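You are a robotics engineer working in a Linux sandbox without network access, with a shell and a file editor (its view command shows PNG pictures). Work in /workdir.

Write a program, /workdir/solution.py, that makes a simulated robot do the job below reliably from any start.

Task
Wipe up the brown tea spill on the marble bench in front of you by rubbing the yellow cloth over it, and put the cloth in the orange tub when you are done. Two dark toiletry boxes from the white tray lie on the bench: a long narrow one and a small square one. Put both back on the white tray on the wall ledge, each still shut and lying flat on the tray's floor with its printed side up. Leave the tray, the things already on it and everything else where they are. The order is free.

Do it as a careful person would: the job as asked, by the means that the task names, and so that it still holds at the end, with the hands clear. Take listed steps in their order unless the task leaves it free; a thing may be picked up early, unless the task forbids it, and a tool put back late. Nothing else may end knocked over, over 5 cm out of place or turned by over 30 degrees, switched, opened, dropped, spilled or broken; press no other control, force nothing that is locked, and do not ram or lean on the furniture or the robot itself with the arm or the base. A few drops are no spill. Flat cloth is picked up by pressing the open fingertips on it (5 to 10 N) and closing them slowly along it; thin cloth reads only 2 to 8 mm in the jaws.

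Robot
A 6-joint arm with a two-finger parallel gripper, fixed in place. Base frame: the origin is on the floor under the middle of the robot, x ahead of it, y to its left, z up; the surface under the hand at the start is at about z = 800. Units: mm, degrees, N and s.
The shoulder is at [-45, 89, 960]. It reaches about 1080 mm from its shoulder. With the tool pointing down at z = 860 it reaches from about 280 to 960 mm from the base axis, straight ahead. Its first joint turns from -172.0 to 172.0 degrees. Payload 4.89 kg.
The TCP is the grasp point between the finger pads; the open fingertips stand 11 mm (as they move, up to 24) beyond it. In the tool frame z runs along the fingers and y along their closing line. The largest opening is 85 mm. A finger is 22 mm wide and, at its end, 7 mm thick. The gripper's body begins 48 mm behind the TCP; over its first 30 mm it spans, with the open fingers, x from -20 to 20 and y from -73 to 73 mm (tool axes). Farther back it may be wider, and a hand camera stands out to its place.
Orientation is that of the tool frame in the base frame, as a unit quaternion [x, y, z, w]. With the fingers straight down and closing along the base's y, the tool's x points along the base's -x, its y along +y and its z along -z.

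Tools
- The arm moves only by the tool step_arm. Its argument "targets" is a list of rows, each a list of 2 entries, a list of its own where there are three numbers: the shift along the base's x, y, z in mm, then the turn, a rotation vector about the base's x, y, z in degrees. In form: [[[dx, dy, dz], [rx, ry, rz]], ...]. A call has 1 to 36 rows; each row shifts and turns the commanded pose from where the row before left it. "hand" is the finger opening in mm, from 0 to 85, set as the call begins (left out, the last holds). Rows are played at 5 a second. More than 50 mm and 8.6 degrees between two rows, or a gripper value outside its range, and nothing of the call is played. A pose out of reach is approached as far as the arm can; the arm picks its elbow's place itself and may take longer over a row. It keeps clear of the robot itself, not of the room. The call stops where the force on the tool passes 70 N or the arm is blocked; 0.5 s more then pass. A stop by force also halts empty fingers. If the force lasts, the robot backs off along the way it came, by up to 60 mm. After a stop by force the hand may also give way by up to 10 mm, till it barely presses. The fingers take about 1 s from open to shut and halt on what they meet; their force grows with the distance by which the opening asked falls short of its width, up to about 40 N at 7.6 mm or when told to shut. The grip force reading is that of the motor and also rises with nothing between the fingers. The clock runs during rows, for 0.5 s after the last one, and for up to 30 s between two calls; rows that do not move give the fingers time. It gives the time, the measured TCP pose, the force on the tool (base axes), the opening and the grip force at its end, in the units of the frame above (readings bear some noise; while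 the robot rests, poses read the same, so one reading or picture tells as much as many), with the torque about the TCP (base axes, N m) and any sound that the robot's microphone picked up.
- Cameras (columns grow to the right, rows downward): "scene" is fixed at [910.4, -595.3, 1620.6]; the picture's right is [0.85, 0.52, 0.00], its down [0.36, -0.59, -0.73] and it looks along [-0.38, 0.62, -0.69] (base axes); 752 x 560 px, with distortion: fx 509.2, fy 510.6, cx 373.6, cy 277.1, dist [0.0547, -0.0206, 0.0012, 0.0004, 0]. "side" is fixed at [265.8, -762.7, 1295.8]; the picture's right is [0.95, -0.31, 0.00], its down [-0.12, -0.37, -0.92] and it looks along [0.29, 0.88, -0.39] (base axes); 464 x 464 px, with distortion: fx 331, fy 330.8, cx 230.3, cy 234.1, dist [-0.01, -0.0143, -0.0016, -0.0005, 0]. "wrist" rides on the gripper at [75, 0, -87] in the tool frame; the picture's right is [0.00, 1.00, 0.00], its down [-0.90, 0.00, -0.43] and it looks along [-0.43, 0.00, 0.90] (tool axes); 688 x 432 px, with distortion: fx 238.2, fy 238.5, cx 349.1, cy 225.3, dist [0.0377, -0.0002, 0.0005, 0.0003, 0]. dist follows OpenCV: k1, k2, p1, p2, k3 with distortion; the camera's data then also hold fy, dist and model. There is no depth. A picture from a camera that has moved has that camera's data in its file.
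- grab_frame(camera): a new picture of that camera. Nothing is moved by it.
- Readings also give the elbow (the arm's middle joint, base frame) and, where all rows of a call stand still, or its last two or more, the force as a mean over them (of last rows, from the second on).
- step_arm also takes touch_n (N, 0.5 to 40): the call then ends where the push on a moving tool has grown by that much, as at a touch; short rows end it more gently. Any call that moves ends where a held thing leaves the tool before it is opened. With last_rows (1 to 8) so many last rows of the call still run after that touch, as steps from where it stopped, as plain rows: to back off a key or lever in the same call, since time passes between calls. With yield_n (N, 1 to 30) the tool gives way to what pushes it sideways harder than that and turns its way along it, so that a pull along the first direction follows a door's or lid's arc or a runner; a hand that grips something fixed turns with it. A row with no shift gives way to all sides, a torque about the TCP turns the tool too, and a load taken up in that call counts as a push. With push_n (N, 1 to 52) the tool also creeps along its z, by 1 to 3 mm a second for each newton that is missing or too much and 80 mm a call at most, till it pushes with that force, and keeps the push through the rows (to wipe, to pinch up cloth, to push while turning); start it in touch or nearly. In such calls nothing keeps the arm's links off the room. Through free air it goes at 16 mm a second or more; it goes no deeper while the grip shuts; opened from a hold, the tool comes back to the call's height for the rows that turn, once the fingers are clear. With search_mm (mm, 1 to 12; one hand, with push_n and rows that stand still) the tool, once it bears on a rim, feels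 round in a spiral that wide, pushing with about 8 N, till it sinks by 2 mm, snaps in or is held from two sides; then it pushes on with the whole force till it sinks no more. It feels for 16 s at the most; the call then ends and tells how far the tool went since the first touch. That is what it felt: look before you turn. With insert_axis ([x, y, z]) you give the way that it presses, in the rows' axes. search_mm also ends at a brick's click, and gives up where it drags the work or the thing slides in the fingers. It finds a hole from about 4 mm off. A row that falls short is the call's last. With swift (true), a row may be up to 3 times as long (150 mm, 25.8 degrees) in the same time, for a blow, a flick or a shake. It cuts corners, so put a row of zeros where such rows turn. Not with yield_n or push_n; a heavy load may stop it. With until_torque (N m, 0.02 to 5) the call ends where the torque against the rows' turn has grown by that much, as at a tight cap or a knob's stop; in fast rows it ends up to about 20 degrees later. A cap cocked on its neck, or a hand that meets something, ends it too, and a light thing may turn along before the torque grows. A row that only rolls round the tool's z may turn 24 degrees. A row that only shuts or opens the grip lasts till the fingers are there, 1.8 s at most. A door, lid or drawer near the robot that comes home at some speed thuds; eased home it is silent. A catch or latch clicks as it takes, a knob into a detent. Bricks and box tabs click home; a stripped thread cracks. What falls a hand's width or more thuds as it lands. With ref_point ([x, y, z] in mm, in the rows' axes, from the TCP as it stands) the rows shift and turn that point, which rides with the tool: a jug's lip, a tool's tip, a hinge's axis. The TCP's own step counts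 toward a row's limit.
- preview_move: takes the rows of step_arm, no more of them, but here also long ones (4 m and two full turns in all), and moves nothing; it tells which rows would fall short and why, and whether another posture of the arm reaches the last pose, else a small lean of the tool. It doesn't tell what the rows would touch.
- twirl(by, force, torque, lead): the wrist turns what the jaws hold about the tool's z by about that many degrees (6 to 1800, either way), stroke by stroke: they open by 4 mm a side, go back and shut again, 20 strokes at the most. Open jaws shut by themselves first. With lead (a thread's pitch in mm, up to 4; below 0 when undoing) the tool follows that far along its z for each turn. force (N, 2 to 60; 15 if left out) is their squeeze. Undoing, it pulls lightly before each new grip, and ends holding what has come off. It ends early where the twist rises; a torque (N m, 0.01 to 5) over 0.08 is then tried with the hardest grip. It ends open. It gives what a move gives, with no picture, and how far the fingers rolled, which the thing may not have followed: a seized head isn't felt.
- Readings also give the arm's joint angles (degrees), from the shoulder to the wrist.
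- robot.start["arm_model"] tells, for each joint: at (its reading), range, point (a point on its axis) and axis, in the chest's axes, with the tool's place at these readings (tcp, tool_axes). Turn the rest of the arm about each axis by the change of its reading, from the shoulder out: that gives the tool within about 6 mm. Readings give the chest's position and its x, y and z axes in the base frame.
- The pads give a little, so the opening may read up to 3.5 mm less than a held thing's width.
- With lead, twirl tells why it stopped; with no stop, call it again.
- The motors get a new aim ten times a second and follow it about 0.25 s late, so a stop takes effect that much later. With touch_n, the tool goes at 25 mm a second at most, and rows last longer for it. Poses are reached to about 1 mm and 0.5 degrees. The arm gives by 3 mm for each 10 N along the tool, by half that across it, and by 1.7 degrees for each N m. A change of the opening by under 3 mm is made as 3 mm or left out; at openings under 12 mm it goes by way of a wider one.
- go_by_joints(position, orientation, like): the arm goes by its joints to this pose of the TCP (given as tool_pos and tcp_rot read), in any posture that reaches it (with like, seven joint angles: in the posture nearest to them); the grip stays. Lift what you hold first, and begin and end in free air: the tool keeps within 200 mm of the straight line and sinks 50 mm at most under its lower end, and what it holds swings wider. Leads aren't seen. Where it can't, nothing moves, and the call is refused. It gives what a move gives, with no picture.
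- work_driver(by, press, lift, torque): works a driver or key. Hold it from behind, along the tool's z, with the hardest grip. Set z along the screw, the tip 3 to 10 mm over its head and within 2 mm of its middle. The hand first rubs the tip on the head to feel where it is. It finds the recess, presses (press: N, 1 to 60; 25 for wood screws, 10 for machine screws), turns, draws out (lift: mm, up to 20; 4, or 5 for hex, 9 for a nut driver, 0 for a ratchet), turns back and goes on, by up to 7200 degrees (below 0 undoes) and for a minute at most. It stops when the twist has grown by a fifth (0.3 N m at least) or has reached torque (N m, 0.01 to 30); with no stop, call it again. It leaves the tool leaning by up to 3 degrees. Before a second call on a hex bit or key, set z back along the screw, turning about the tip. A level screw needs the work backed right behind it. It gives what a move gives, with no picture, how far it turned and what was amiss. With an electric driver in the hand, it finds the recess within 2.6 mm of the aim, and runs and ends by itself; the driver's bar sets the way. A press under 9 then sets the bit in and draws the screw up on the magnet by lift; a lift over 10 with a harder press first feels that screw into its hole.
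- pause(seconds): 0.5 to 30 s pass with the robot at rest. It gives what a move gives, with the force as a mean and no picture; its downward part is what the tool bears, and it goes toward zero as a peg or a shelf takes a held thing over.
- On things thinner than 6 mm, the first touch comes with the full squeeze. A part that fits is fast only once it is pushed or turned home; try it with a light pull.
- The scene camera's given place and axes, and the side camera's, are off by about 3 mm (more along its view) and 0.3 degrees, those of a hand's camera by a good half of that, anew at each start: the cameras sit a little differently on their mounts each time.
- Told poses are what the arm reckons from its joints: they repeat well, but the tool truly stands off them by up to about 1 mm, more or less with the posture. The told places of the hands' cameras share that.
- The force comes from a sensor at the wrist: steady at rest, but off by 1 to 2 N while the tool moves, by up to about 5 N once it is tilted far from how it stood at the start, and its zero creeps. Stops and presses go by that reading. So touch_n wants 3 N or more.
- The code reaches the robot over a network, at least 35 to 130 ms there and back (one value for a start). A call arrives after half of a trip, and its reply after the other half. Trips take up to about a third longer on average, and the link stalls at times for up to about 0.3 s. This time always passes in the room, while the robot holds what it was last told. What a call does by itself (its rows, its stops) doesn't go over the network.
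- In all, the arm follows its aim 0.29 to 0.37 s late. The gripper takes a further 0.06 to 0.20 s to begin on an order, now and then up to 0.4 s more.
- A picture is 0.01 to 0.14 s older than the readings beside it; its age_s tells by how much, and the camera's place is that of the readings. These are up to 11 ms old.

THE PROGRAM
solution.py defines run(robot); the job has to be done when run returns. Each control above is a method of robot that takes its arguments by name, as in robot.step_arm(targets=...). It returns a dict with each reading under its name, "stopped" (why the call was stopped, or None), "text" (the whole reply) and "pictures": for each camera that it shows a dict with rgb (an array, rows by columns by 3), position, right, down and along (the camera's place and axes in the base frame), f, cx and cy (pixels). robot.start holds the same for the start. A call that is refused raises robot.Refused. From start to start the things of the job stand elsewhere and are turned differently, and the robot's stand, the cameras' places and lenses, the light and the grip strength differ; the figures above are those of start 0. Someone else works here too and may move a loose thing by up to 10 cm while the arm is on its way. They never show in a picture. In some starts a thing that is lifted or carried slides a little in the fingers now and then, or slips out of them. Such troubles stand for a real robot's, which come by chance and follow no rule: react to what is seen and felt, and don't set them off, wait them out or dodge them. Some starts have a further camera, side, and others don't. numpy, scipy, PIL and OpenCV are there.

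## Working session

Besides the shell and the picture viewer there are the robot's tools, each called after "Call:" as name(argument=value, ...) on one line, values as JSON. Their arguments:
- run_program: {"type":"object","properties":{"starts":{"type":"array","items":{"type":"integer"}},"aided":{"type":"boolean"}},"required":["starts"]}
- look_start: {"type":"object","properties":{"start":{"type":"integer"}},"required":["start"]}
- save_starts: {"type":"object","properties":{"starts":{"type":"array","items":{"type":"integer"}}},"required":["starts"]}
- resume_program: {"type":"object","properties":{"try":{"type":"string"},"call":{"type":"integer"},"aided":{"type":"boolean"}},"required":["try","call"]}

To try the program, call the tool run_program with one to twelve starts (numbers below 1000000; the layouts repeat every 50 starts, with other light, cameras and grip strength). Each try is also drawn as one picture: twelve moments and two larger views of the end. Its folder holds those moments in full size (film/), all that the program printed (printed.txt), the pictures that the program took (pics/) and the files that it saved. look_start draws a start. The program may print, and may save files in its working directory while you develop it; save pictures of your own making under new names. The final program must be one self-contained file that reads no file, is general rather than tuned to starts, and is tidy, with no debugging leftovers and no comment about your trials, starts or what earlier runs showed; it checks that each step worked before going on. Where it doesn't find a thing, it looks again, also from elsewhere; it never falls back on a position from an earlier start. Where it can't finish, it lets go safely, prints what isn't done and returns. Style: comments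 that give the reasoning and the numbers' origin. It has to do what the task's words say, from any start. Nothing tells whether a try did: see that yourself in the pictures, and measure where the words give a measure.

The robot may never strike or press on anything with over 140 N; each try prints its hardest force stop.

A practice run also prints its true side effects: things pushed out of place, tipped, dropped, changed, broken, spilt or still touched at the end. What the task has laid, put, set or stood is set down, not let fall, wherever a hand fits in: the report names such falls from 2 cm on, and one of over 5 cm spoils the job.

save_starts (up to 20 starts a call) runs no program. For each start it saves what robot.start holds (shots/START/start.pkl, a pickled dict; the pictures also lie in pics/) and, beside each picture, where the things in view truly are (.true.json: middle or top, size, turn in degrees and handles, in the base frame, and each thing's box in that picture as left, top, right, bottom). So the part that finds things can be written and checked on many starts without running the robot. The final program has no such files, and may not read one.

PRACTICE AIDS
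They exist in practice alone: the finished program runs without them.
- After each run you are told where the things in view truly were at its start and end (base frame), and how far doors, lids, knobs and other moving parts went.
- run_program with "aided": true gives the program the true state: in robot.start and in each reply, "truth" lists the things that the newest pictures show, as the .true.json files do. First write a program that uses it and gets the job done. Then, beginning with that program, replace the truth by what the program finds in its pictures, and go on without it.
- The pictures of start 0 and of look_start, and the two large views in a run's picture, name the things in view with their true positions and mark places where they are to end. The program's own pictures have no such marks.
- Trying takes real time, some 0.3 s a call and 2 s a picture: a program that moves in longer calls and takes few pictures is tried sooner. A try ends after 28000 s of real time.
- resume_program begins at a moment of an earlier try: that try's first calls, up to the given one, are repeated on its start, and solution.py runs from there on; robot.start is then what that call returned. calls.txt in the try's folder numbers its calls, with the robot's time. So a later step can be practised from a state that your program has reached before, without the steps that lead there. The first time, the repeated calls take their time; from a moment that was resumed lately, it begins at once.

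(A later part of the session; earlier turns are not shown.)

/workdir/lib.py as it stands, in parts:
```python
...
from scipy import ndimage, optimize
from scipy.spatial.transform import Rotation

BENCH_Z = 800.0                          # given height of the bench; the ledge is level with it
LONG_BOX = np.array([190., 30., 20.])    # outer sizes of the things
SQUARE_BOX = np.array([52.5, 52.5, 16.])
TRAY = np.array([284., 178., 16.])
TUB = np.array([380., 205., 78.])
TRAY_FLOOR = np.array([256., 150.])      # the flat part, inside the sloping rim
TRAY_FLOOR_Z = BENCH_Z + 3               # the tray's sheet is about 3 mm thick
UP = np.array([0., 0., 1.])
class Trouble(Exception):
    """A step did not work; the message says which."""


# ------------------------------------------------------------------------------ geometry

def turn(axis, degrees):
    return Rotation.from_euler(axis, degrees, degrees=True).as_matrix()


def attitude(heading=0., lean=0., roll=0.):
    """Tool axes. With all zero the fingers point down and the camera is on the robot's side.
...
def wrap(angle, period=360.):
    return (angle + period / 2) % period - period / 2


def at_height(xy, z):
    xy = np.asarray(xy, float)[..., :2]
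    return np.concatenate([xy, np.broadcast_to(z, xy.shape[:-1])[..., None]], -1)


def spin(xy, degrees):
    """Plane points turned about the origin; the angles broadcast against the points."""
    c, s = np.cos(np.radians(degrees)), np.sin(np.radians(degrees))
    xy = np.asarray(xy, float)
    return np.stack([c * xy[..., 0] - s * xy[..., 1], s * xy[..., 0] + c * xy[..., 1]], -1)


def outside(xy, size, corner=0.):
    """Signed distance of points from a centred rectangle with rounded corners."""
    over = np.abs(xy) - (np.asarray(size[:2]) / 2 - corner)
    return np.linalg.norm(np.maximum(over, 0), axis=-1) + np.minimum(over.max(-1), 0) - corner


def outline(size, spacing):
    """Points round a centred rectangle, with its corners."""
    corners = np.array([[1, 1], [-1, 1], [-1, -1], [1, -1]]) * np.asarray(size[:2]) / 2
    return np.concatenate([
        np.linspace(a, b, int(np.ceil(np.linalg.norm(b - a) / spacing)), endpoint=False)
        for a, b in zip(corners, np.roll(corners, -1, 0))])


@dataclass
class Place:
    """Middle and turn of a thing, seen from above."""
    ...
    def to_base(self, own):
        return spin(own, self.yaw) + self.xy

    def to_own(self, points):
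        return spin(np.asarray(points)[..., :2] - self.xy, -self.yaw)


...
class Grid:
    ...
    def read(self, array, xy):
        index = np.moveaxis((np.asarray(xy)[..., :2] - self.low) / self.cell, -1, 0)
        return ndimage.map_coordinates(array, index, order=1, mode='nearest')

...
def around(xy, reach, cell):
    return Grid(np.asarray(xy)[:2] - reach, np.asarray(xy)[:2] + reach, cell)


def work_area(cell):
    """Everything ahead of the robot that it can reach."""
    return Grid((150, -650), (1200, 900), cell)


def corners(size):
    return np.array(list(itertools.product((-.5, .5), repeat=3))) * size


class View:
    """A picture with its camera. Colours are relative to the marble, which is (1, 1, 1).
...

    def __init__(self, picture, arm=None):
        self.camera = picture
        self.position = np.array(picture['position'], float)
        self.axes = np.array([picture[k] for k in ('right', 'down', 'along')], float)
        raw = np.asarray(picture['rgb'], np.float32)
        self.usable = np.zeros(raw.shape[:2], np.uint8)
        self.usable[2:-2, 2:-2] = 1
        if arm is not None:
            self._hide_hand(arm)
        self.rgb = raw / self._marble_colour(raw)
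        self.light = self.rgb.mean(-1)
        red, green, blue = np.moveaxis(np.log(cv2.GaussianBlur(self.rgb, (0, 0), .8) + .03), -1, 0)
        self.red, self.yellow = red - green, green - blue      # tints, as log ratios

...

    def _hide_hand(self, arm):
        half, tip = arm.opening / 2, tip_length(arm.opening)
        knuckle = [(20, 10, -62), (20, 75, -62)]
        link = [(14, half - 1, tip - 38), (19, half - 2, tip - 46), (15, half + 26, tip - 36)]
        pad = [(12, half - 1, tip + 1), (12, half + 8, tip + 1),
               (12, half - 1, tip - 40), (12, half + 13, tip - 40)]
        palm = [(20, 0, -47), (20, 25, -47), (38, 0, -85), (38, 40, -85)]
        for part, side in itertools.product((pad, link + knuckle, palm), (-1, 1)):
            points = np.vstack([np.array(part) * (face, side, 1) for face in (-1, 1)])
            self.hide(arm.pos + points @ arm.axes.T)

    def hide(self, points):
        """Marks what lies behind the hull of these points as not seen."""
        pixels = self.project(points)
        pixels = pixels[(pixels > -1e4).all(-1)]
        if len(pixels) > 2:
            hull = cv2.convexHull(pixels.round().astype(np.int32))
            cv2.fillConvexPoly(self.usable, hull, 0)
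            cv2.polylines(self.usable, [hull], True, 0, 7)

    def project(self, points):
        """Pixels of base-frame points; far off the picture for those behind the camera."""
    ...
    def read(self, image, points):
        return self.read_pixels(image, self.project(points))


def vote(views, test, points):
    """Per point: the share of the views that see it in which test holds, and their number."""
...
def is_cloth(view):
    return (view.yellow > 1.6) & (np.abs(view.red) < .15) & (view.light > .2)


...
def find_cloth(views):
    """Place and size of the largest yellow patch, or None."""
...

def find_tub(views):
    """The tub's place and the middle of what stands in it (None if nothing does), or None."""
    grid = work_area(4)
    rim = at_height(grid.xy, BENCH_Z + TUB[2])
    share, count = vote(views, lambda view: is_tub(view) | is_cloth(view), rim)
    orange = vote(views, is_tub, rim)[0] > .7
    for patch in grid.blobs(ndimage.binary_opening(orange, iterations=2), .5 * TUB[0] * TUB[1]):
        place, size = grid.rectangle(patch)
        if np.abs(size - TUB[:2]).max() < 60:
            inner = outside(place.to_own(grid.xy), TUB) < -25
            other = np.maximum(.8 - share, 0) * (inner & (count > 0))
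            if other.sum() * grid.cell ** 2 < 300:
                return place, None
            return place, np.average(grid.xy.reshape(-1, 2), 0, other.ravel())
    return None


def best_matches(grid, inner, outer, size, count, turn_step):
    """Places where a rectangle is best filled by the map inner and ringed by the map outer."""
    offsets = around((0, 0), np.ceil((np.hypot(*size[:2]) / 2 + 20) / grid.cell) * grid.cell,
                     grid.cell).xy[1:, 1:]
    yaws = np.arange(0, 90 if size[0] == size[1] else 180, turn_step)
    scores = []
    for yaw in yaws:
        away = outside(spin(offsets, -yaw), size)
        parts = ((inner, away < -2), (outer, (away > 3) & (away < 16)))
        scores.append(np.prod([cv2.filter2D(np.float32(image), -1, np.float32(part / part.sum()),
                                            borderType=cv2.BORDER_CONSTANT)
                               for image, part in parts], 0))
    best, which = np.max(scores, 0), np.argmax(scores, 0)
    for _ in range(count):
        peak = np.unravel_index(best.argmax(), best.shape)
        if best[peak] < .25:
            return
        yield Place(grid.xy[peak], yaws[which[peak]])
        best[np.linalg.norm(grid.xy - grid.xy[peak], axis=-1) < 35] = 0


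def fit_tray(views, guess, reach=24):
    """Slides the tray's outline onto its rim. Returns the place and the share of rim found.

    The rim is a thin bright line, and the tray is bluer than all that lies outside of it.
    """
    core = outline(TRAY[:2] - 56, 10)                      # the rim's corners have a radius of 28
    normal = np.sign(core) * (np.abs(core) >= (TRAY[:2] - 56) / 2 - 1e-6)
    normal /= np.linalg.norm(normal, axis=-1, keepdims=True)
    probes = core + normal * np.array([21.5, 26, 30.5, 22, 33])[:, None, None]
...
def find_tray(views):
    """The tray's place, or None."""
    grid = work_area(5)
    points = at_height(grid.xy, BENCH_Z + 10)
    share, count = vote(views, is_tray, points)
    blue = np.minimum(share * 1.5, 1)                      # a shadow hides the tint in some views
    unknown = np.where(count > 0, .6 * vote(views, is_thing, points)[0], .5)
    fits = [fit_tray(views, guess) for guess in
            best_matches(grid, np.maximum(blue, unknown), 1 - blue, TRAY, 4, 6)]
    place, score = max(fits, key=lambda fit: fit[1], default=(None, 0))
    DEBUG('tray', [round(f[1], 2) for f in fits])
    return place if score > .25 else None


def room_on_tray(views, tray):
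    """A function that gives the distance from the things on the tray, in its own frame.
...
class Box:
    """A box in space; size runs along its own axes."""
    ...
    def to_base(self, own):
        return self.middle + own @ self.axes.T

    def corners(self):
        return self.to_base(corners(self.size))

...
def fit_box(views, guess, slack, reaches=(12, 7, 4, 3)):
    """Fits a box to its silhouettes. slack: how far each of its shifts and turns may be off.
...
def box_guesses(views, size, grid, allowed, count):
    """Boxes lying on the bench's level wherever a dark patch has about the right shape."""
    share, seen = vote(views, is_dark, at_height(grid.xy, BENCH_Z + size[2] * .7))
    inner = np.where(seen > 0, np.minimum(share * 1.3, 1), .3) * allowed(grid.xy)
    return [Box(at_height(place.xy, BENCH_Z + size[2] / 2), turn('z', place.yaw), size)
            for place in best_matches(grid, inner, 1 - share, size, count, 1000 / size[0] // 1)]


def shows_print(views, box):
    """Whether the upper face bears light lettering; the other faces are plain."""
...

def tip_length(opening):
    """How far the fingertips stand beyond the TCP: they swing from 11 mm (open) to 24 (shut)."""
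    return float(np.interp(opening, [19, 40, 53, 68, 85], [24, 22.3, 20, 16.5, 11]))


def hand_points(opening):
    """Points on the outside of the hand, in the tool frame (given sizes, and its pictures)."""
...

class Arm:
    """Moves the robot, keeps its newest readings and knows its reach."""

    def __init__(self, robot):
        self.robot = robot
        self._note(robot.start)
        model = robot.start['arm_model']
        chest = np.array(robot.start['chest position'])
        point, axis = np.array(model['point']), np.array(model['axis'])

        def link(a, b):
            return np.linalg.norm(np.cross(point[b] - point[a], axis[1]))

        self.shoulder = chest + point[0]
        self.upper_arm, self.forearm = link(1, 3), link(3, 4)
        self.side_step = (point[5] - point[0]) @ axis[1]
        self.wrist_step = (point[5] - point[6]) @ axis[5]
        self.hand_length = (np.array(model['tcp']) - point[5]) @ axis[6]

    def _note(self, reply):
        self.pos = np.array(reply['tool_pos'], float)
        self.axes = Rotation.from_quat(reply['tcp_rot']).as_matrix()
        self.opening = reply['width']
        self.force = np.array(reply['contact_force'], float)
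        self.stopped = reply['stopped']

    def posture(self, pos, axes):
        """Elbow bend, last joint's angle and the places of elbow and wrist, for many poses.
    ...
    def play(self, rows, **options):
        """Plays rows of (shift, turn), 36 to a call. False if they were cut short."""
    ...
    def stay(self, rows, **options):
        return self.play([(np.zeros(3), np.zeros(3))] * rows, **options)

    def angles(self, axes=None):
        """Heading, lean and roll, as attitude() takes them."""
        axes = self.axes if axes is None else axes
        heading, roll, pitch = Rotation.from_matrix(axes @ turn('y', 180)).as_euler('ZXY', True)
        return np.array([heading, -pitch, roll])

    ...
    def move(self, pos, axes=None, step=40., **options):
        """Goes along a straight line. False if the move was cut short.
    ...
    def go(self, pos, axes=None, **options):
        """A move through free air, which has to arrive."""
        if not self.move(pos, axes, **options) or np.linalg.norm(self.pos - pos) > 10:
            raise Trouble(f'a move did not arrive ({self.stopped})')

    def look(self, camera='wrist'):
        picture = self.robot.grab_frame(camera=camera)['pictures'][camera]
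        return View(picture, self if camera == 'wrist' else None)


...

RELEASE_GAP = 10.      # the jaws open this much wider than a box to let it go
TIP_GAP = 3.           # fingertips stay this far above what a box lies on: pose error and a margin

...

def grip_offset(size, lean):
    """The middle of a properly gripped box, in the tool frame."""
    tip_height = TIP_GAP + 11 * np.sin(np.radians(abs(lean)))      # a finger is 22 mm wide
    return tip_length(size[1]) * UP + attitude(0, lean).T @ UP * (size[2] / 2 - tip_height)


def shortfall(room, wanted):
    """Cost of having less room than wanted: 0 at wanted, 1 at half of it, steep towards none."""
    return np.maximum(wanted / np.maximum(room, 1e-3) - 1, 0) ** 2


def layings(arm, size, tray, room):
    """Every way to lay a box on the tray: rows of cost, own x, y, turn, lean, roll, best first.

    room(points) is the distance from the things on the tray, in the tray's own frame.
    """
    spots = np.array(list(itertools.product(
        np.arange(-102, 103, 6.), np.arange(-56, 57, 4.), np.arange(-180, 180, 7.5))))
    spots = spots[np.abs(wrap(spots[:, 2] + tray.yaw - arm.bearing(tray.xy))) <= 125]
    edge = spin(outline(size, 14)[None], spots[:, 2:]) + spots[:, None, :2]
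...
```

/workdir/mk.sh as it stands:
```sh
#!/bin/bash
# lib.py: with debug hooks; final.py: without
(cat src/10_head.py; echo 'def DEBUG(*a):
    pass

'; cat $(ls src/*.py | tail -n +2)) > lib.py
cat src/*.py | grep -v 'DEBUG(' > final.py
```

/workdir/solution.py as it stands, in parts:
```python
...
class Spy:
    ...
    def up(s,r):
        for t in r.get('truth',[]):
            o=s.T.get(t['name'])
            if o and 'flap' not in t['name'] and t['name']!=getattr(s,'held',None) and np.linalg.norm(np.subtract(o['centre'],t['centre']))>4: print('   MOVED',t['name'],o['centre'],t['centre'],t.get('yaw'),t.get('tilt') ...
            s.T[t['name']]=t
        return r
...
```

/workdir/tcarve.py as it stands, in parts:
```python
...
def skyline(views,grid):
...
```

View /workdir/v/a.png

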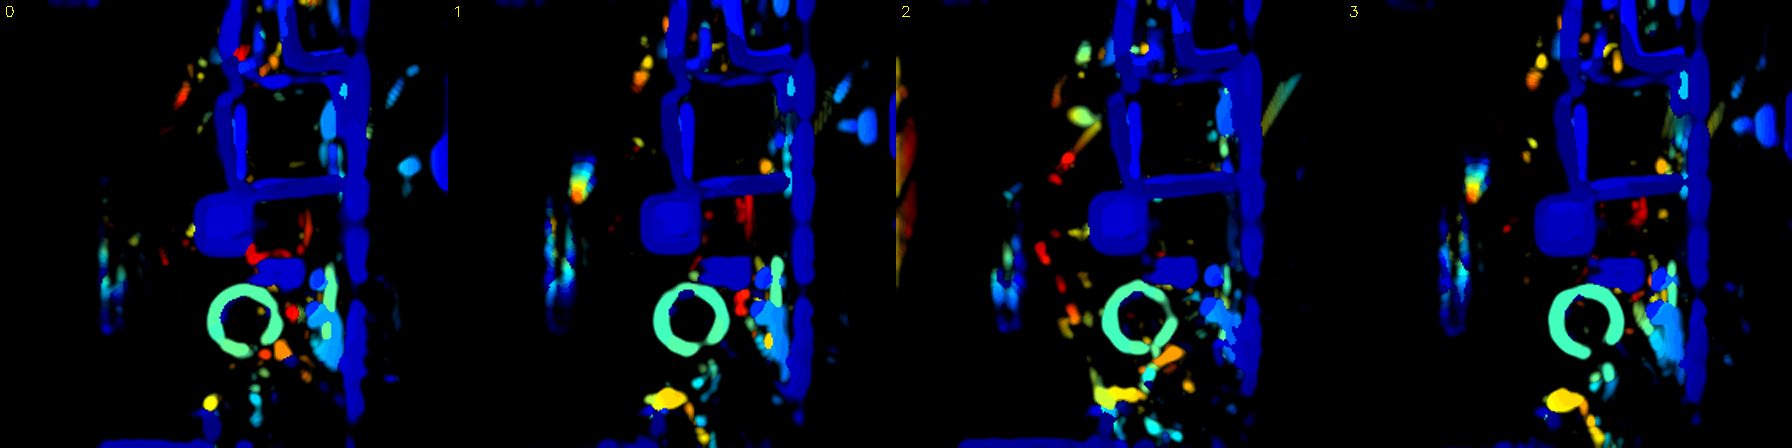

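```bash
cd /workdir; python3 - <<'E'
import re
def sub(f,a,b):
    s=open(f).read();assert s.count(a)==1,(f,a,s.count(a));open(f,'w').write(s.replace(a,b))
def between(f,a,b,new):
    s=open(f).read();i=s.index(a);j=s.index(b,i) if b else len(s);open(f,'w').write(s[:i]+new+s[j:])
open('ed.py','w').write('''def sub(f,a,b):
    s=open(f).read();assert s.count(a)==1,(f,a,s.count(a));open(f,'w').write(s.replace(a,b))
def between(f,a,b,new):
    s=open(f).read();i=s.index(a);j=s.index(b,i) if b else len(s);open(f,'w').write(s[:i]+new+s[j:])
''')
V='src/20_view.py';F='src/25_find.py';A='src/30_arm.py';P='src/40_plan.py'
between(V,'    def __init__(self, picture, arm=None):','        self.rgb = raw','''    def __init__(self, picture, covers=()):
        self.camera = picture
        self.position = np.array(picture['position'], float)
        self.axes = np.array([picture[k] for k in ('right', 'down', 'along')], float)
        raw = np.asarray(picture['rgb'], np.float32)
        self.usable = np.zeros(raw.shape[:2], np.uint8)
        self.usable[2:-2, 2:-2] = 1
        for points in covers:
            self.hide(points)
''')
between(V,'    def _hide_hand','    def hide','')
between(A,'    def look(',None,'''    def reachable(self, pos, axes):
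        """The point nearest to pos, at its height, where the arm is neither stretched nor folded."""
        pos = np.array(pos, float)
        outward = at_height(pos - self.shoulder, 0) / np.linalg.norm((pos - self.shoulder)[:2])
        for _ in range(50):
            bend = self.posture(pos, np.stack([axes, attitude()]))[0]
            if bend.min() > 30 and bend.max() < MOST_BEND:
                break
            pos += outward * (-10 if bend.min() <= 30 else 5)
        return pos

    def look(self, camera='wrist'):
        """A new picture, in which the robot's own parts are marked as hiding what is behind."""
        picture = self.robot.grab_frame(camera=camera)['pictures'][camera]
        covers = [self.pos + part @ self.axes.T for part in finger_parts(self.opening)]
        if camera != 'wrist':
            joints = [self.shoulder - 200 * UP, self.shoulder, *self.posture(self.pos, self.axes)[2],
                      self.pos - 120 * self.axes[:, 2]]
            links = [*zip(joints, joints[1:]), (self.shoulder + self.elbow - joints[2], self.elbow)]
            covers += [(np.array(link)[:, None] + corners(120)).reshape(-1, 3) for link in links]
            return View(picture, covers)
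        view = View(picture, covers)
        view.position += self.camera_error @ view.axes
        return view


''')
sub(A,'class Arm:','''def finger_parts(opening):
    """Corner points of the parts of the hand that its own camera sees, in the tool frame."""
    half, tip = opening / 2, tip_length(opening)
    pad = [(12, half - 1, tip + 1), (12, half + 8, tip + 1),
           (12, half - 1, tip - 40), (12, half + 13, tip - 40)]
    link = [(14, half - 1, tip - 38), (19, half - 2, tip - 46), (15, half + 26, tip - 36),
            (20, 10, -62), (20, 75, -62)]
    palm = [(20, 0, -47), (20, 25, -47), (38, 0, -85), (38, 40, -85)]
    return [np.vstack([np.array(part) * (face, side, 1) for face in (-1, 1)])
            for part in (pad, link, palm) for side in (-1, 1)]


class Arm:''')
sub(A,"def tip_length","MOST_BEND = 158.       # the elbow's range ends at 164 degrees\n\n\ndef tip_length")
sub(A,"        self.robot = robot\n","        self.robot = robot\n        self.camera_error = np.zeros(3)      # of the hand camera's place, along its own axes\n")
sub(A,"        self.opening = reply['width']\n","        self.elbow = np.array(reply['elbow'], float)\n        self.opening, self.squeeze = reply['width'], reply['finger_force']\n")
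between(F,'def find_tub','def best_matches','')
sub(F,'def fit_tray','''def find_tub(views):
    """The tub's place and the middle of what stands in it (None if nothing does), or None."""
    grid = work_area(5)
    share, count = vote(views, is_tub, at_height(grid.xy, BENCH_Z + TUB[2]))
    for tub in best_matches(grid, np.where(count > 0, share, .3), 1 - share ** 2, TUB, 1, 3):
        depth = -outside(tub.to_own(grid.xy), TUB)
        if (share * (count > 0))[depth > 0].mean() > .45:
            other = np.maximum(.7 - share, 0) * ((depth > 30) & (count > 0))
            if other.sum() * grid.cell ** 2 < 200:
                return tub, None
            return tub, np.average(grid.xy.reshape(-1, 2), 0, other.ravel())
    return None


def fit_tray''')
sub(F,"    return place if score > .25 else None\n",'''    return place if score > .4 else None


def camera_error(views, tray):
    """How far the hand camera sits off its told place, along its own axes.

    That error turns with the hand, so it shows as disagreement about where the tray is
    between views with different headings.
    """
    rows, found = [], []
    for view in views:
        place, score = fit_tray([view], tray, 9)
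        ray = at_height(place.xy, BENCH_Z + TRAY[2]) - view.position
        if score > .6:
            shift = np.column_stack([np.eye(2), -ray[:2] / ray[2]]) @ view.axes.T
            rows += list(np.hstack([-shift, np.eye(2)]))
            found += list(place.xy - tray.xy)
    if len(found) < 6:
        return np.zeros(3)
    prior = np.eye(3, 5) * .7 / 2            # a fit is good to 0.7 mm, the mount to 2 mm
    error = np.linalg.lstsq(np.vstack([rows, prior]), found + [0, 0, 0], rcond=None)[0][:3]
    return error if np.linalg.norm(error) < 8 else np.zeros(3)
''')
s=open(F).read()+'''def skyline(views, middle):
    """Points on the upper edges of all that stands round middle, glass included.

    The views are laid over one another at one height after the other; their fine detail
    agrees only at the height where it really is.
    """
    grid, heights = around(middle, 250, 2.), BENCH_Z + np.arange(-4, 180, 4.)
    details = [np.log(view.light + .1) for view in views]
    points, scores = [], []
    for z in heights:
        total = squares = count = np.float32(0)
        for view, detail in zip(views, details):
            level, seen = view.read(detail, at_height(grid.xy, z))
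            seen = cv2.erode(np.float32(seen), np.ones((9, 9)))
            fine = cv2.GaussianBlur(level, (0, 0), .8) - cv2.GaussianBlur(level, (0, 0), 2.5)
            fine *= seen / np.sqrt(cv2.GaussianBlur(fine ** 2, (0, 0), 3) + .012 ** 2)   # grain
            total, squares, count = total + fine, squares + fine ** 2, count + seen
        agreement = cv2.GaussianBlur((total ** 2 - squares) / np.maximum(count * (count - 1), 6),
                                     (0, 0), 2.5)
        points.append(at_height(grid.xy[agreement > .3], z))
        scores.append(agreement[agreement > .3])
    points, scores = np.vstack(points), np.concatenate(scores)
    # An edge also meets others by chance, but less well than it meets itself.
    beaten = 0
    for view in views:
        pixels = view.project(points).round().astype(int)
        _, ray = np.unique(pixels[:, 0] * 4096 + pixels[:, 1], return_inverse=True)
        best = np.zeros(len(points))
        np.maximum.at(best, ray, scores)
        beaten = beaten + (scores < best[ray] - .03) * view.read(view.light, points)[1]
    points = points[beaten == 0]
    return points[KDTree(points).query_ball_point(points, 14, return_length=True) > 30]


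'''
open(F,'w').write(s)
sub('src/10_head.py',"from scipy.spatial.transform","from scipy.spatial import KDTree\nfrom scipy.spatial.transform")
between(P,'@dataclass','def grip_offset','''# Leaning lengthens the reach; past 30 degrees the camera would come too low. Rolling does so
# too, but a box then meets the tray with one edge first, so it costs more.
LEANS = (0, 10, 20, 30)
ROLLS = (0, -7, 7, -14, 14)


@dataclass
class Laying:
    """Where on the tray a box is to lie (own x along the hand's heading), and the hand's roll."""
    cost: float
    place: Place
    roll: float


''')
sub(P,"RELEASE_GAP = 10.      # the jaws open this much wider than a box to let it go\n","APPROACH_GAP = 20.     # the jaws open this much wider than a box to take it\nRELEASE_GAP = 10.      # and this much to let it go\n")
between(P,'def layings',None,'''def free_spots(arm, size, tray, room):
    """Rows of own x, y, turn and clearance for every way in which a box fits on the tray.

    room(points) is the distance from the things on the tray, in the tray's own frame.
    """
    spots = np.array(list(itertools.product(
        np.arange(-102, 103, 6.), np.arange(-56, 57, 4.), np.arange(-180, 180, 7.5))))
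    spots = spots[np.abs(wrap(spots[:, 2] + tray.yaw - arm.bearing(tray.xy))) <= 125]
    for spacing in (200, 14):                # the corners alone rule out most
        edge = spin(outline(size, spacing)[None], spots[:, 2:3]) + spots[:, None, :2]
        gap = np.minimum(room(edge), -outside(edge, TRAY_FLOOR, 15)).min(1)
        spots = np.column_stack([spots[:, :3], gap])[gap > 3]
    return spots


def layings(arm, size, tray, room, spots, lean):
    """Rows of cost, own x, y, turn and roll for the spots that the hand gets to, best first."""
    best = np.column_stack([np.full(len(spots), np.inf), spots[:, :3], np.zeros(len(spots))])
    if not len(spots):
        return best
    middle = at_height(tray.to_base(spots[:, :2]), TRAY_FLOOR_Z + size[2] / 2)
    heading = turn('z', spots[:, 2:3] + tray.yaw)
    wall = tray.to_base(outline(TRAY - 56, 300))[:, 0].max() + 28    # no nearer than the tray's end
    hand = hand_points(size[1] + RELEASE_GAP)
    for roll in ROLLS:
        axes = heading @ attitude(0, lean, roll)
        pos = middle - axes @ grip_offset(size, lean)
        bend = arm.posture(pos + 40 * UP, axes)[0]
        ok = np.flatnonzero(bend > LEAST_BEND)
        points = pos[ok, None] + hand @ axes[ok].transpose(0, 2, 1)
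        own, height = tray.to_own(points), points[..., 2] - BENCH_Z
        free = np.minimum.reduce([np.maximum(room(own), height - 30),    # toiletries are lower
                                  np.maximum(4 - outside(own, TRAY_FLOOR, 15), height - TRAY[2]),
                                  wall - points[..., 0]]).min(1)
        cost = (shortfall(spots[ok, 3], 16) + shortfall(free, 12)
                + shortfall(bend[ok] - LEAST_BEND, 16) + (lean / 30) ** 2 + abs(roll) / 7)
        better = cost < best[ok, 0]
        best[ok[better], 0], best[ok[better], 4] = cost[better], roll
    best = best[best[:, 0] < WORST_COST]
    return best[np.argsort(best[:, 0], kind='stable')]


def plan_layings(arm, size, tray, room, next_size=None, leans=LEANS):
    """For each lean, the best laying of a box that also leaves a good one for the next box."""
    later = np.zeros((0, 5))
    if next_size is not None:
        spots = free_spots(arm, next_size, tray, room)
        spots = spots[::len(spots) // 4000 + 1]
        later = np.vstack([layings(arm, next_size, tray, room, spots, lean) for lean in (10, 30)])
        fingers = outline((22, next_size[1] + RELEASE_GAP + 14), 100)       # each is 7 mm thick
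        shape = np.vstack([outline(next_size, 27), fingers])
        taken = spin(shape[None], later[:, 3:4]) + later[:, None, 1:3]
    spots, plans = free_spots(arm, size, tray, room), {}
    for lean in leans:
        for cost, x, y, angle, roll in layings(arm, size, tray, room, spots, lean)[:150]:
            place = Place(np.array([x, y]), angle)
            if len(later):
                gap = outside(place.to_own(taken), size).min(1)
                cost += min(2 * WORST_COST, (later[:, 0] + shortfall(gap, 18)).min())
            if lean not in plans or cost < plans[lean].cost:
                plans[lean] = Laying(cost, place, roll)
    return plans


def grip_pose(box, quarter, lean, roll):
    """The tool's pose for gripping a box, headed so many quarter turns from its own x."""
    axes = attitude(box.yaw + 90 * quarter, lean, roll)
    raised = (box.size[1] + APPROACH_GAP + 14) / 2 * np.sin(np.radians(abs(roll)))
    return box.middle + raised * UP - axes @ grip_offset(box.size, lean), axes


def plan_grip(arm, box, obstacles, lean_costs):
    """Quarter, lean and roll of the grip that keeps the hand clearest of the obstacle points."""
    best, choice = np.inf, None
    hand = hand_points(box.size[1] + APPROACH_GAP)
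    quarters = range(0, 4, 1 if box.size[0] == box.size[1] else 2)
    for quarter, lean, roll in itertools.product(quarters, lean_costs, ROLLS):
        pos, axes = grip_pose(box, quarter, lean, roll)
        bend, twist, joints = arm.posture(np.stack([pos, pos + 40 * UP]), axes)
        if bend.min() < LEAST_BEND or bend.max() > MOST_BEND or np.abs(twist).max() > 150:
            continue
        wrist = (joints[0, 1:, None] + corners((70, 70, 120))).reshape(-1, 3)
        away = np.vstack([pos + hand @ axes.T, wrist])[:, None] - obstacles
        away[..., 2] = np.maximum(away[..., 2], 0)         # an obstacle reaches down to the bench
        room = np.linalg.norm(away, axis=-1).min(initial=100)
        # The points are blurred outwards by a few mm, and the way down is guarded by touch.
        cost = lean_costs[lean] + shortfall(room + 3, 25) + abs(roll) / 3 + abs(twist[0]) / 400
        DEBUG('grip', quarter, lean, round(room), round(cost, 2)) if roll == 0 else 0
        if cost < best:
            best, choice = cost, (quarter, lean, roll)
    if choice is None:
        raise Trouble('it cannot be both gripped and laid down within reach')
    return choice


''')
sub(P,"ROLLS = (0, -7, 7, -14, 14)\n","ROLLS = (0, -7, 7, -14, 14)\nWORST_COST = 40.       # what about 2 mm of clearance costs\n")
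sub(A,"MOST_BEND = 158. ","LEAST_BEND = 18.       # a straighter elbow gains under 10 mm of reach, and moves badly\nMOST_BEND = 158. ")
E
cat > src/50_job.py <<'E'
# ------------------------------------------------------------------------------- the job

CLUTTER_TOP = BENCH_Z + 150     # the measuring jug, 145 mm, is the tallest thing on the bench
BOTTLE_TOP = BENCH_Z + 255      # the spray bottle that stands in the tub
SURVEY_Z = BENCH_Z + 330        # the hand clears the bottle, and its camera sees across the bench
CLOTH_HANG = 105.               # how far the gathered cloth hangs under the TCP
HOVER = 45.                     # fingertips and a held box are then above the low things
TRIES = 5


@dataclass
class Carton:
    """One of the two boxes, and what is known of it."""
    name: str
    size: np.ndarray
    grip: float                 # opening that squeezes it with some 15 N; a full grip crushes card
    last_seen: np.ndarray = None
    laid: Place = None          # where it was set down, in the tray's frame


class Job:
    def __init__(self, robot):
        self.arm = Arm(robot)
        self.troubles = (Trouble, robot.Refused)
        self.cartons = [Carton('long box', LONG_BOX, 24), Carton('square box', SQUARE_BOX, 49)]
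        self.views = []                       # the newest survey
        self.tub = self.bottle = self.spill = self.cloth_seen = None
        self.tray = self.tray_views = self.tray_things = None
        self.held = self.taken_from = None    # 'cloth' or a Carton, and the tool's pose then
        self.wiped = False

    # ---- getting about

    def travel(self, pos, axes, **options):
        """Goes up over the clutter, across, and down to a pose."""
        arm = self.arm
        top = CLUTTER_TOP
        if self.tub is None or (self.bottle is not None and np.linalg.norm(
                np.linspace(arm.pos, pos, 30)[:, :2] - self.bottle, axis=1).min() < 190):
            top = BOTTLE_TOP                  # 190: the hand's and the bottle's reach, and a margin
        level = top + 15 + (CLOTH_HANG if self.held == 'cloth' else 30)
        if arm.pos[2] < level - 5:
            arm.go(arm.reachable(at_height(arm.pos, level), arm.axes), step=30)
        if pos[2] < level - 5:
            arm.go(arm.reachable(at_height(pos, level), axes), axes, **options)
            arm.go(pos, axes, step=25)
        else:
            arm.go(pos, axes, **options)

    def look(self, camera='wrist'):
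        view = self.arm.look(camera)
        if self.held == 'cloth':
            view.usable[ndimage.binary_dilation(is_cloth(view), iterations=5)] = 0
        return view

    def look_down(self, xy, z, heading=0., lean=-10.):
        """A picture from above xy, or as near as the arm gets. This lean keeps the fingers aside."""
        axes = attitude(heading, lean)
        pos = at_height(np.asarray(xy)[:2] - (axes @ CAMERA)[:2], z)
        self.travel(self.arm.reachable(pos, axes), axes, **({} if self.held else {'hand': 85}))
        return self.look()

    def survey(self, wide=False):
        """Looks over the bench from several places; wide takes others, over the ledge too."""
        stations = [(400, -220), (400, 120), (400, 460)]
        if wide:
            stations = [(330, -330), (330, 0), (330, 300), (330, 600),
                        (620, 380), (760, 130), (620, -50), (760, -230)]
        if self.arm.pos[1] > 120:
            stations.reverse()
        self.views = [self.look('scene')] + [self.look_down(xy, SURVEY_Z) for xy in stations]
        self.views.append(self.look('scene'))

    def search(self, name, find):
        """What find sees in the survey; failing that in a new one, then in one from elsewhere."""
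        for wide in (None, False, True):
            if wide is not None:
                self.survey(wide)
            found = find(self.views) if self.views else None
            if found is not None:
                return found
        raise Missing(f'the {name} is nowhere to be seen')

    def lower_to_touch(self, pos, axes=None, step=3.):
        """Sinks towards pos; True if something was met on the way."""
        return not self.arm.move(pos, axes, step=step, touch_n=4)

    def still_holding(self):
        if self.held is None:
            return False
        empty = 0 if self.held == 'cloth' else self.held.grip
        return self.arm.opening > empty + 1.2 and self.arm.squeeze > 4

    def let_go(self):
        """Opens the jaws and lifts them clear."""
        self.arm.stay(4, hand=85 if self.held == 'cloth' else float(self.held.size[1] + RELEASE_GAP))
        self.held = None
        self.arm.move(self.arm.pos + HOVER * UP, step=12)

    def free_hand(self):
        """After trouble: sets down what is held where it came from, and lifts the hand."""
        arm = self.arm
        arm.stay(1)
        if not self.still_holding():
            self.held = None
        if arm.pos[2] < CLUTTER_TOP - 70:
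            arm.move(arm.pos + HOVER * UP, step=15)
        if self.held:
            pos, axes = self.taken_from
            self.travel(pos + HOVER * UP, axes)
            self.lower_to_touch(pos - 5 * UP, axes)
            self.let_go()

    # ---- the cloth

    def take_cloth(self):
        arm = self.arm
        if self.cloth_seen is None:
            self.cloth_seen = self.search('yellow cloth', find_cloth)[0].xy
        found = find_cloth([self.look_down(self.cloth_seen, SURVEY_Z - 30)])
        self.views = []
        if found is None:
            self.cloth_seen = None
            raise Trouble('the cloth is not where it was last seen')
        cloth, size = found
        self.cloth_seen = cloth.xy
        bearing = arm.bearing(cloth.xy)
        axes = attitude(bearing + wrap(cloth.yaw + 90 - bearing, 180))    # the jaws shut lengthwise
        above = arm.reachable(at_height(cloth.xy, BENCH_Z + 85), axes)
        opening = float(np.clip(size[0] - 35, 50, 85))
        self.travel(above, axes, hand=opening)
        pinched = above + at_height(outline((40, opening + 10), 10), 0) @ axes.T
        share, count = vote([self.look()], is_cloth, at_height(pinched, BENCH_Z + 15))
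        if share.sum() < .7 * count.sum():
            raise Trouble('the cloth has moved')
        arm.move(at_height(above, BENCH_Z + 5), axes, touch_n=5)
        if arm.pos[2] > BENCH_Z + 60:
            raise Trouble('the fingers met something above the cloth')
        arm.stay(3, push_n=7)
        for width in np.linspace(opening, 0, 5)[1:]:       # in steps, so that they shut slowly
            arm.stay(2, push_n=7, hand=float(width))
        self.held, self.taken_from = 'cloth', (arm.pos, axes)
        arm.go(above + 40 * UP, axes, step=20)
        if not self.still_holding():
            raise Trouble('the cloth did not come up')

    def rub(self, spots, crosswise):
        """Rubs over the spots in overlapping strokes along y, or along x."""
        arm, axes = self.arm, attitude()
        order = slice(None, None, -1 if crosswise else 1)
        low, high = spots.min(0)[order], spots.max(0)[order]
        # The cloth is pressed down over some 30 mm, under the fingertips.
        lanes = np.linspace(low[0], high[0], int((high[0] - low[0]) / 22) + 2)
        ends = [low[1] - 15, high[1] + 15]
        way = [arm.reachable(at_height(np.array([lane, end])[order], BENCH_Z + 35), axes)
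               for i, lane in enumerate(lanes) for end in ends[::(-1) ** i]]
        if arm.pos[2] > BENCH_Z + 60:
            self.travel(at_height(way[0], BENCH_Z + 75), axes)
            if not self.lower_to_touch(at_height(way[0], BENCH_Z + 15), axes, step=10):
                raise Trouble('the bench was not felt under the cloth')
            arm.stay(3, push_n=10)
        rows = []
        for start, end in zip([arm.pos] + way, way):
            stroke = at_height(end - start, 0)
            count = int(np.linalg.norm(stroke) / 15) + 1                  # up to 75 mm/s
            rows += [(stroke / count, np.zeros(3))] * count
        if not arm.play(rows, push_n=10) or not self.still_holding():
            raise Trouble(f'the rubbing was cut short ({arm.stopped})')

    def tea_left(self):
        """Points of the spill and its surroundings that still show tea, or were not seen."""
        middle = self.spill.mean(0)
        grid = around(middle, np.ptp(self.spill, axis=0) / 2 + 40, 2)
        # Two views, since the lamp's glare may hide a patch in one.
        views = [self.look_down(middle + (0, side), CLUTTER_TOP + 120, lean=0) for side in (-70, 70)]
        share, count = vote(views, is_tea, at_height(grid.xy, BENCH_Z))
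        away = KDTree(self.spill).query(grid.xy)[0]
        left = ((share > .4) & (away < 35)) | ((count == 0) & (away < 3))
        return grid.xy[ndimage.binary_opening(left)]

    def wipe(self):
        if self.spill is None:
            self.spill = self.search('spill', find_spill)
        if not self.held:
            self.take_cloth()
        spots = self.spill
        for _ in range(3):
            for crosswise in (False, True, False):         # a single pass leaves a faint film
                self.rub(spots, crosswise)
            spots = self.tea_left()
            DEBUG('tea left', len(spots))
            if not len(spots):
                return
        raise Trouble('some tea still shows')

    def stow_cloth(self):
        arm = self.arm
        if not self.held:
            self.take_cloth()
        for _ in range(3):
            # The half away from the bottle; 55 mm leaves the spread cloth inside the tub's floor.
            end = 0 if self.bottle is None else -np.sign(self.tub.to_own(self.bottle)[0])
            spot = self.tub.to_base([55 * end, 0])
            bearing = arm.bearing(spot)
            axes = attitude(bearing + wrap(self.tub.yaw + 90 - bearing, 180))
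            self.travel(arm.reachable(at_height(spot, BENCH_Z + TUB[2] + CLOTH_HANG + 40), axes), axes)
            found = find_tub([self.look(), self.look('scene')])
            DEBUG('tub', self.tub, self.bottle, found)
            if found and np.linalg.norm(found[0].xy - self.tub.xy) < 30:
                break
            self.views = []
            self.tub, self.bottle = self.search('tub', find_tub)
        arm.go(at_height(spot, BENCH_Z + TUB[2] + 35), axes, step=25)
        arm.move(at_height(spot, BENCH_Z + 32), axes, touch_n=3)
        if arm.pos[2] > BENCH_Z + TUB[2]:
            raise Trouble('something is in the way in the tub')
        self.let_go()
        self.cloth_seen = spot
        view = self.look_down(spot, SURVEY_Z - 30)
        grid = around(spot, 250, 4)
        cloth = vote([view], is_cloth, at_height(grid.xy, BENCH_Z + TUB[2]))[0] > .5
        inside = outside(self.tub.to_own(grid.xy[cloth]), TUB) < -8
        DEBUG('cloth in tub', inside.sum() * 16, len(inside) * 16)
        if inside.sum() * grid.cell ** 2 < 2000 or inside.mean() < .93:
            raise Trouble('the cloth does not lie inside the tub')

    # ---- the tray and the boxes

    def note_tray(self, place):
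        """The tray looks the same from both ends; its frame keeps to the end it had."""
        if self.tray is not None:
            place.yaw = self.tray.yaw + wrap(place.yaw - self.tray.yaw, 180)
        self.tray = place

    def inspect_tray(self):
        """Takes close views of the tray; the first also tell what lay on it to begin with."""
        for _ in range(2):
            if self.tray is None:
                self.note_tray(self.search('tray', find_tray))
            stations = [((-110, 60), -70, 0), ((-170, 0), 0, 12), ((-110, -60), 70, 0)]
            if self.arm.angles()[0] > 0:
                stations.reverse()
            views = [self.look_down(self.tray.xy + offset, CLUTTER_TOP + 70, heading, lean)
                     for offset, heading, lean in stations]
            found = find_tray(views)
            if found is not None:
                break
            self.views = []
            self.note_tray(self.search('tray', find_tray))
        else:
            raise Trouble('the tray does not show clearly')
        if self.tray_things is None:
            self.arm.camera_error = camera_error(views, found)
            for view in views:
                view.position += self.arm.camera_error @ view.axes
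            found = fit_tray(views, found, 6)[0]
        self.note_tray(found)
        self.tray_views = views
        DEBUG('tray at', self.tray, self.arm.camera_error)
        if self.tray_things is None:
            self.tray_things = room_on_tray(views, self.tray)

    def find_box(self, views, carton, grid):
        """The carton as a Box, or None. What belongs on the tray is not taken for it."""
        def allowed(xy):
            return self.tray_things(self.tray.to_own(xy)) > 3

        close = [view for view in views if view.position[2] < SURVEY_Z + 150]
        for guess in box_guesses(views, carton.size, grid, allowed, 4):
            box, score = fit_box(close, guess, (20, 20, 10, 3, 3, 15))
            DEBUG('box', carton.name, box.middle, round(box.yaw), round(box.tilt), round(score, 2))
            if score > .65 and allowed(box.middle[None])[0] and shows_print(close, box):
                return box
        return None

    def locate(self, carton):
        """Looks at a carton from four places. Returns it and the obstacles round it."""
        if carton.last_seen is None:
            carton.last_seen = self.search(
                carton.name, lambda views: self.find_box(views, carton, work_area(3))).middle[:2]
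        views = [self.look_down(carton.last_seen + offset, SURVEY_Z - 20)
                 for offset in ((50, 130), (-50, 50), (50, -50), (-50, -130))]
        box = self.find_box(views, carton, around(carton.last_seen, 300, 3))
        if box is None:
            carton.last_seen, self.views = None, []
            raise Trouble('it is not where it was last seen')
        carton.last_seen = box.middle[:2]
        points = skyline(views, box.middle)[::3]
        beside = outside(Place(box.middle[:2], box.yaw).to_own(points), box.size) > 12
        DEBUG('skyline', points)
        return box, points[beside & (points[:, 2] > box.middle[2] - box.size[2] / 2 + 6)]

    def take_box(self, carton, box, grip):
        arm = self.arm
        pos, axes = grip_pose(box, *grip)
        self.travel(pos + HOVER * UP, axes, hand=float(box.size[1] + APPROACH_GAP))
        seen, score = fit_box([self.look()], box, (10, 10, .5, .5, .5, 8))
        DEBUG('hover', seen.middle - box.middle, round(seen.yaw - box.yaw, 1), round(score, 2))
        if score < .55 or np.linalg.norm(seen.middle - box.middle) > 8:
            raise Trouble('it has moved')
        pos, axes = grip_pose(seen, *grip)
        if self.lower_to_touch(pos, axes, step=5) and arm.pos[2] > pos[2] + 4:
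            raise Trouble('the fingers met something beside it')
        arm.stay(4, hand=carton.grip)
        self.held, self.taken_from = carton, (arm.pos, arm.axes)
        if not self.still_holding() or abs(arm.opening - box.size[1]) > 5:
            self.let_go()
            raise Trouble('the jaws did not close on it')
        arm.go(pos + HOVER * UP, step=15)

    def lay_box(self, carton, laying, lean):
        arm, size = self.arm, carton.size
        hold = Box(grip_offset(size, lean), attitude(0, lean).T, size)     # in the tool frame

        def target():
            axes = (turn('z', self.tray.yaw + laying.place.yaw) @ turn('x', laying.roll)
                    @ hold.axes.T)
            middle = at_height(self.tray.to_base(laying.place.xy), TRAY_FLOOR_Z + size[2] / 2)
            return middle - axes @ hold.middle, axes

        pos, axes = target()
        self.travel(pos + HOVER * UP, axes)
        view = self.look()
        box, score = fit_box([view], Box(arm.pos + arm.axes @ hold.middle, arm.axes @ hold.axes, size),
                             (4, .5, 3, .5, 4, .5))
        view.hide(box.corners())
        DEBUG('in hand', arm.axes.T @ (box.middle - arm.pos) - hold.middle, Rotation.from_matrix((arm.axes @ hold.axes).T @ box.axes).as_rotvec(degrees=True), round(score, 2), fit_tray([view], self.tray))
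        if not self.still_holding():
            raise Trouble('it slipped out of the fingers')
        if not self.lower_to_touch(pos - 8 * UP, axes):
            raise Trouble('the tray was not felt under it')
        DEBUG('touch', arm.pos[2] - pos[2])
        self.let_go()
        carton.laid, carton.last_seen = laying.place, self.tray.to_base(laying.place.xy)

    def lies_well(self, carton):
        """Whether the newest views show it flat on the tray's floor, printed side up."""
        if carton.laid is None:
            return False
        guess = Box(at_height(self.tray.to_base(carton.laid.xy), TRAY_FLOOR_Z + carton.size[2] / 2),
                    turn('z', self.tray.yaw + carton.laid.yaw), carton.size)
        box, score = fit_box(self.tray_views, guess, (10, 10, 4, 3, 3, 8), (8, 5, 3))
        spare = -outside(self.tray.to_own(box.corners()), TRAY_FLOOR, 15).max()
        lifted = box.corners()[:, 2].max() - TRAY_FLOOR_Z - carton.size[2]
        DEBUG('lies', carton.name, box.middle, box.middle - guess.middle, round(box.tilt), round(score, 2), round(spare), round(lifted))
        return score > .5 and spare > -3 and lifted < 8 and shows_print(self.tray_views, box)

    def return_box(self, carton):
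        if self.tray_views is None:
            self.inspect_tray()
        if self.lies_well(carton):
            return
        carton.laid = None
        box, obstacles = self.locate(carton)
        waiting = [other.size for other in self.cartons if other is not carton and not other.laid]
        plans = plan_layings(self.arm, carton.size, self.tray,
                             room_on_tray(self.tray_views, self.tray), *waiting)
        grip = plan_grip(self.arm, box, obstacles, {lean: plan.cost for lean, plan in plans.items()})
        DEBUG('plan', grip, plans[grip[1]])
        self.take_box(carton, box, grip)
        self.tray_views = None
        self.lay_box(carton, plans[grip[1]], grip[1])
        self.inspect_tray()
        if not self.lies_well(carton):
            raise Trouble('it does not lie flat on the floor of the tray')

    # ---- the whole

    def look_round(self):
        self.tub, self.bottle = self.search('tub', find_tub)
        self.inspect_tray()
        for carton in self.cartons:
            box = self.find_box(self.views, carton, work_area(3))
            carton.last_seen = box and box.middle[:2]

    def attempt(self, aim, step, *arguments):
        """Runs a step, and again after trouble. True once it has worked."""
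        for _ in range(TRIES):
            try:
                step(*arguments)
                return True
            except self.troubles as trouble:
                print(f'{aim}: {trouble}')
                hopeless = isinstance(trouble, Missing)
            if self.held == 'cloth':
                self.cloth_seen = self.arm.pos[:2]
            elif self.held:
                self.held.last_seen = self.arm.pos[:2]
            try:
                self.free_hand()
            except self.troubles as trouble:
                print(f'freeing the hand: {trouble}')
            if hopeless:
                break
        return False


def run(robot):
    job = Job(robot)
    steps = [('looking round', job.look_round), ('wiping up the tea', job.wipe),
             ('putting the cloth in the tub', job.stow_cloth)]
    steps += [(f'laying the {carton.name} on the tray', job.return_box, carton)
              for carton in job.cartons]
    undone = [aim for aim, *step in steps if not job.attempt(aim, *step)]
    print('Not done: ' + '; '.join(undone) if undone else 'All done.')
E
python3 - <<'E'
from ed import *
sub('src/10_head.py','''    """A step did not work; the message says which."""
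''','''    """A step did not work; the message says which."""


class Missing(Trouble):
    """A thing was looked for from everywhere, in vain."""
''')
sub('src/10_head.py',"UP = np","CAMERA = np.array([75., 0., -87.])       # given place of the hand camera in the tool frame\nUP = np")
E
cat > devtail.py <<'E'


np.set_printoptions(precision=1, suppress=True, legacy='1.25')
_n = [0]
def _log(s): open('log.txt', 'a').write(s.replace('array', '') + '\n')
def DEBUG(*a):
    if a[0] == 'skyline':
        _n[0] += 1; np.save(f'sky{_n[0]}.npy', a[1]); return
    _log('# ' + ' '.join(map(str, a)))
_print = print
def print(*a):
    _log('! ' + ' '.join(map(str, a))); _print(' '.join(map(str, a))[:150])
class Spy:
    def __init__(s, robot):
        s.r = robot; s.start = robot.start; s.Refused = robot.Refused
    def step_arm(s, **k):
        r = s.r.step_arm(**k); n = len(k.pop('targets'))
        extra = [l for l in r['text'].split('\n') if 'sound' in l or 'heard' in l]
        _log(f"{n} {k} -> {r['t']} {r['tool_pos']} {r['contact_force']} w{r['width']} f{r['finger_force']} b{r['joint angles'][3]:.0f} {(r['stopped'] or '')[:90]} {extra or ''}")
        return r
    def grab_frame(s, **k):
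        _log(f"look {k['camera']}")
        return s.r.grab_frame(**k)
_run = run
def run(robot): _run(Spy(robot))
E
echo 'cat lib.py devtail.py > dbg.py' >> mk.sh; ./mk.sh; cp dbg.py solution.py; python3 -c "import solution"
```

```text
(no output)
```

Call:
run_program(starts=[1])

```text
start 1: the program ran to its end; ended at 231 s after 118 calls; force stops 0; side effects: none; picture: runs/005_start1/film.png
truly, at the start (base frame, mm): microfibre cloth middle [325.0, 452.0, 811.0], its own corners [[240.0, 482.0, 803.0], [247.0, 465.0, 806.0], [234.0, 453.0, 804.0], [242.0, 478.0, 821.0]], 30% lying open; cleaning tub middle [643.0, 491.0, 841.0], turned -47.0 degrees; soap box middle [520.0, -110.0, 808.0], turned -90.0 degrees; amenity tray middle [903.0, 95.0, 808.0], turned 73.0 degrees; dental kit box middle [380.0, -150.0, 810.0], turned -90.0 degrees; nail brush middle [545.0, 130.0, 817.0], turned -96.0 degrees; basin plug middle [540.0, 215.0, 813.0], turned -90.0 degrees; toilet cloth middle [523.0, 309.0, 812.0], its own corners [[476.0, 367.0, 803.0], [471.0, 357.0, 808.0], [455.0, 349.0, 810.0], [474.0, 366.0, 820.0]], 28% lying open; sponge middle [630.0, 145.0, 816.0]
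truly, at the end (base frame, mm): microfibre cloth middle [682.0, 459.0, 826.0], its own corners [[635.0, 455.0, 808.0], [613.0, 463.0, 815.0], [600.0, 450.0, 816.0], [608.0, 474.0, 831.0]], 24% lying open; cleaning tub middle [643.0, 491.0, 841.0], turned -47.0 degrees; soap box middle [893.0, 160.0, 811.0], turned -122.0 degrees; amenity tray middle [903.0, 95.0, 808.0], turned 73.0 degrees; dental kit box middle [933.0, 73.0, 813.0], turned -107.0 degrees; shower cap box middle [849.0, 90.0, 811.0], turned 68.0 degrees; shower cap box flap middle [839.0, 65.0, 811.0], turned to 0.0 degrees (shut 0.0, open 88.0); lid middle [806.0, 4.0, 813.0], turned 73.0 degrees; shampoo miniature middle [827.0, -3.0, 814.0], turned 73.0 degrees; soap box flap middle [907.0, 182.0, 811.0], turned to 0.0 degrees (shut 0.0, open 88.0); dental kit box flap middle [960.0, 165.0, 813.0], turned to 0.0 degrees (shut 0.0, open 88.0); sponge middle [630.0, 145.0, 816.0]; glass cloth middle [595.0, 3.0, 811.0], its own corners [[534.0, 64.0, 803.0], [530.0, 54.0, 808.0], [516.0, 45.0, 811.0], [537.0, 65.0, 818.0]], 28% lying open; nail brush middle [545.0, 130.0, 817.0], turned -96.0 degrees; basin plug middle [540.0, 215.0, 813.0], turned -90.0 degrees; lid middle [640.0, -180.0, 849.0], turned -90.0 degrees
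truly, parts that move: spray trigger turns from 0 (shut) to 20 (open) degrees: -0 at the start, -0 to -0 on the way, -0 at the end; dental kit box flap turns from 0 (shut) to 88 (open) degrees: 0 at the start, 0 to 0 on the way, 0 at the end; soap box flap turns from 0 (shut) to 88 (open) degrees: 0 at the start, -0.1 to 0 on the way, 0 at the end; shower cap box flap turns from 0 (shut) to 88 (open) degrees: 0 at the start, 0 to 0 on the way, 0 at the end; fan switch turns from -9 (shut) to 9 (open) degrees: -9 at the start, -9 to -9 on the way, -9 at the end; light switch turns from -9 (shut) to 9 (open) degrees: 9 at the start, 9 to 9 on the way, 9 at the end; basin tap lever turns from 0 (shut) to 25 (open) degrees: -0 at the start, -0 to -0 on the way, -0 at the end; tap collar turns from -45 (shut) to 45 (open) degrees: -0 at the start, -0 to -0 on the way, -0 at the end
All done.
```

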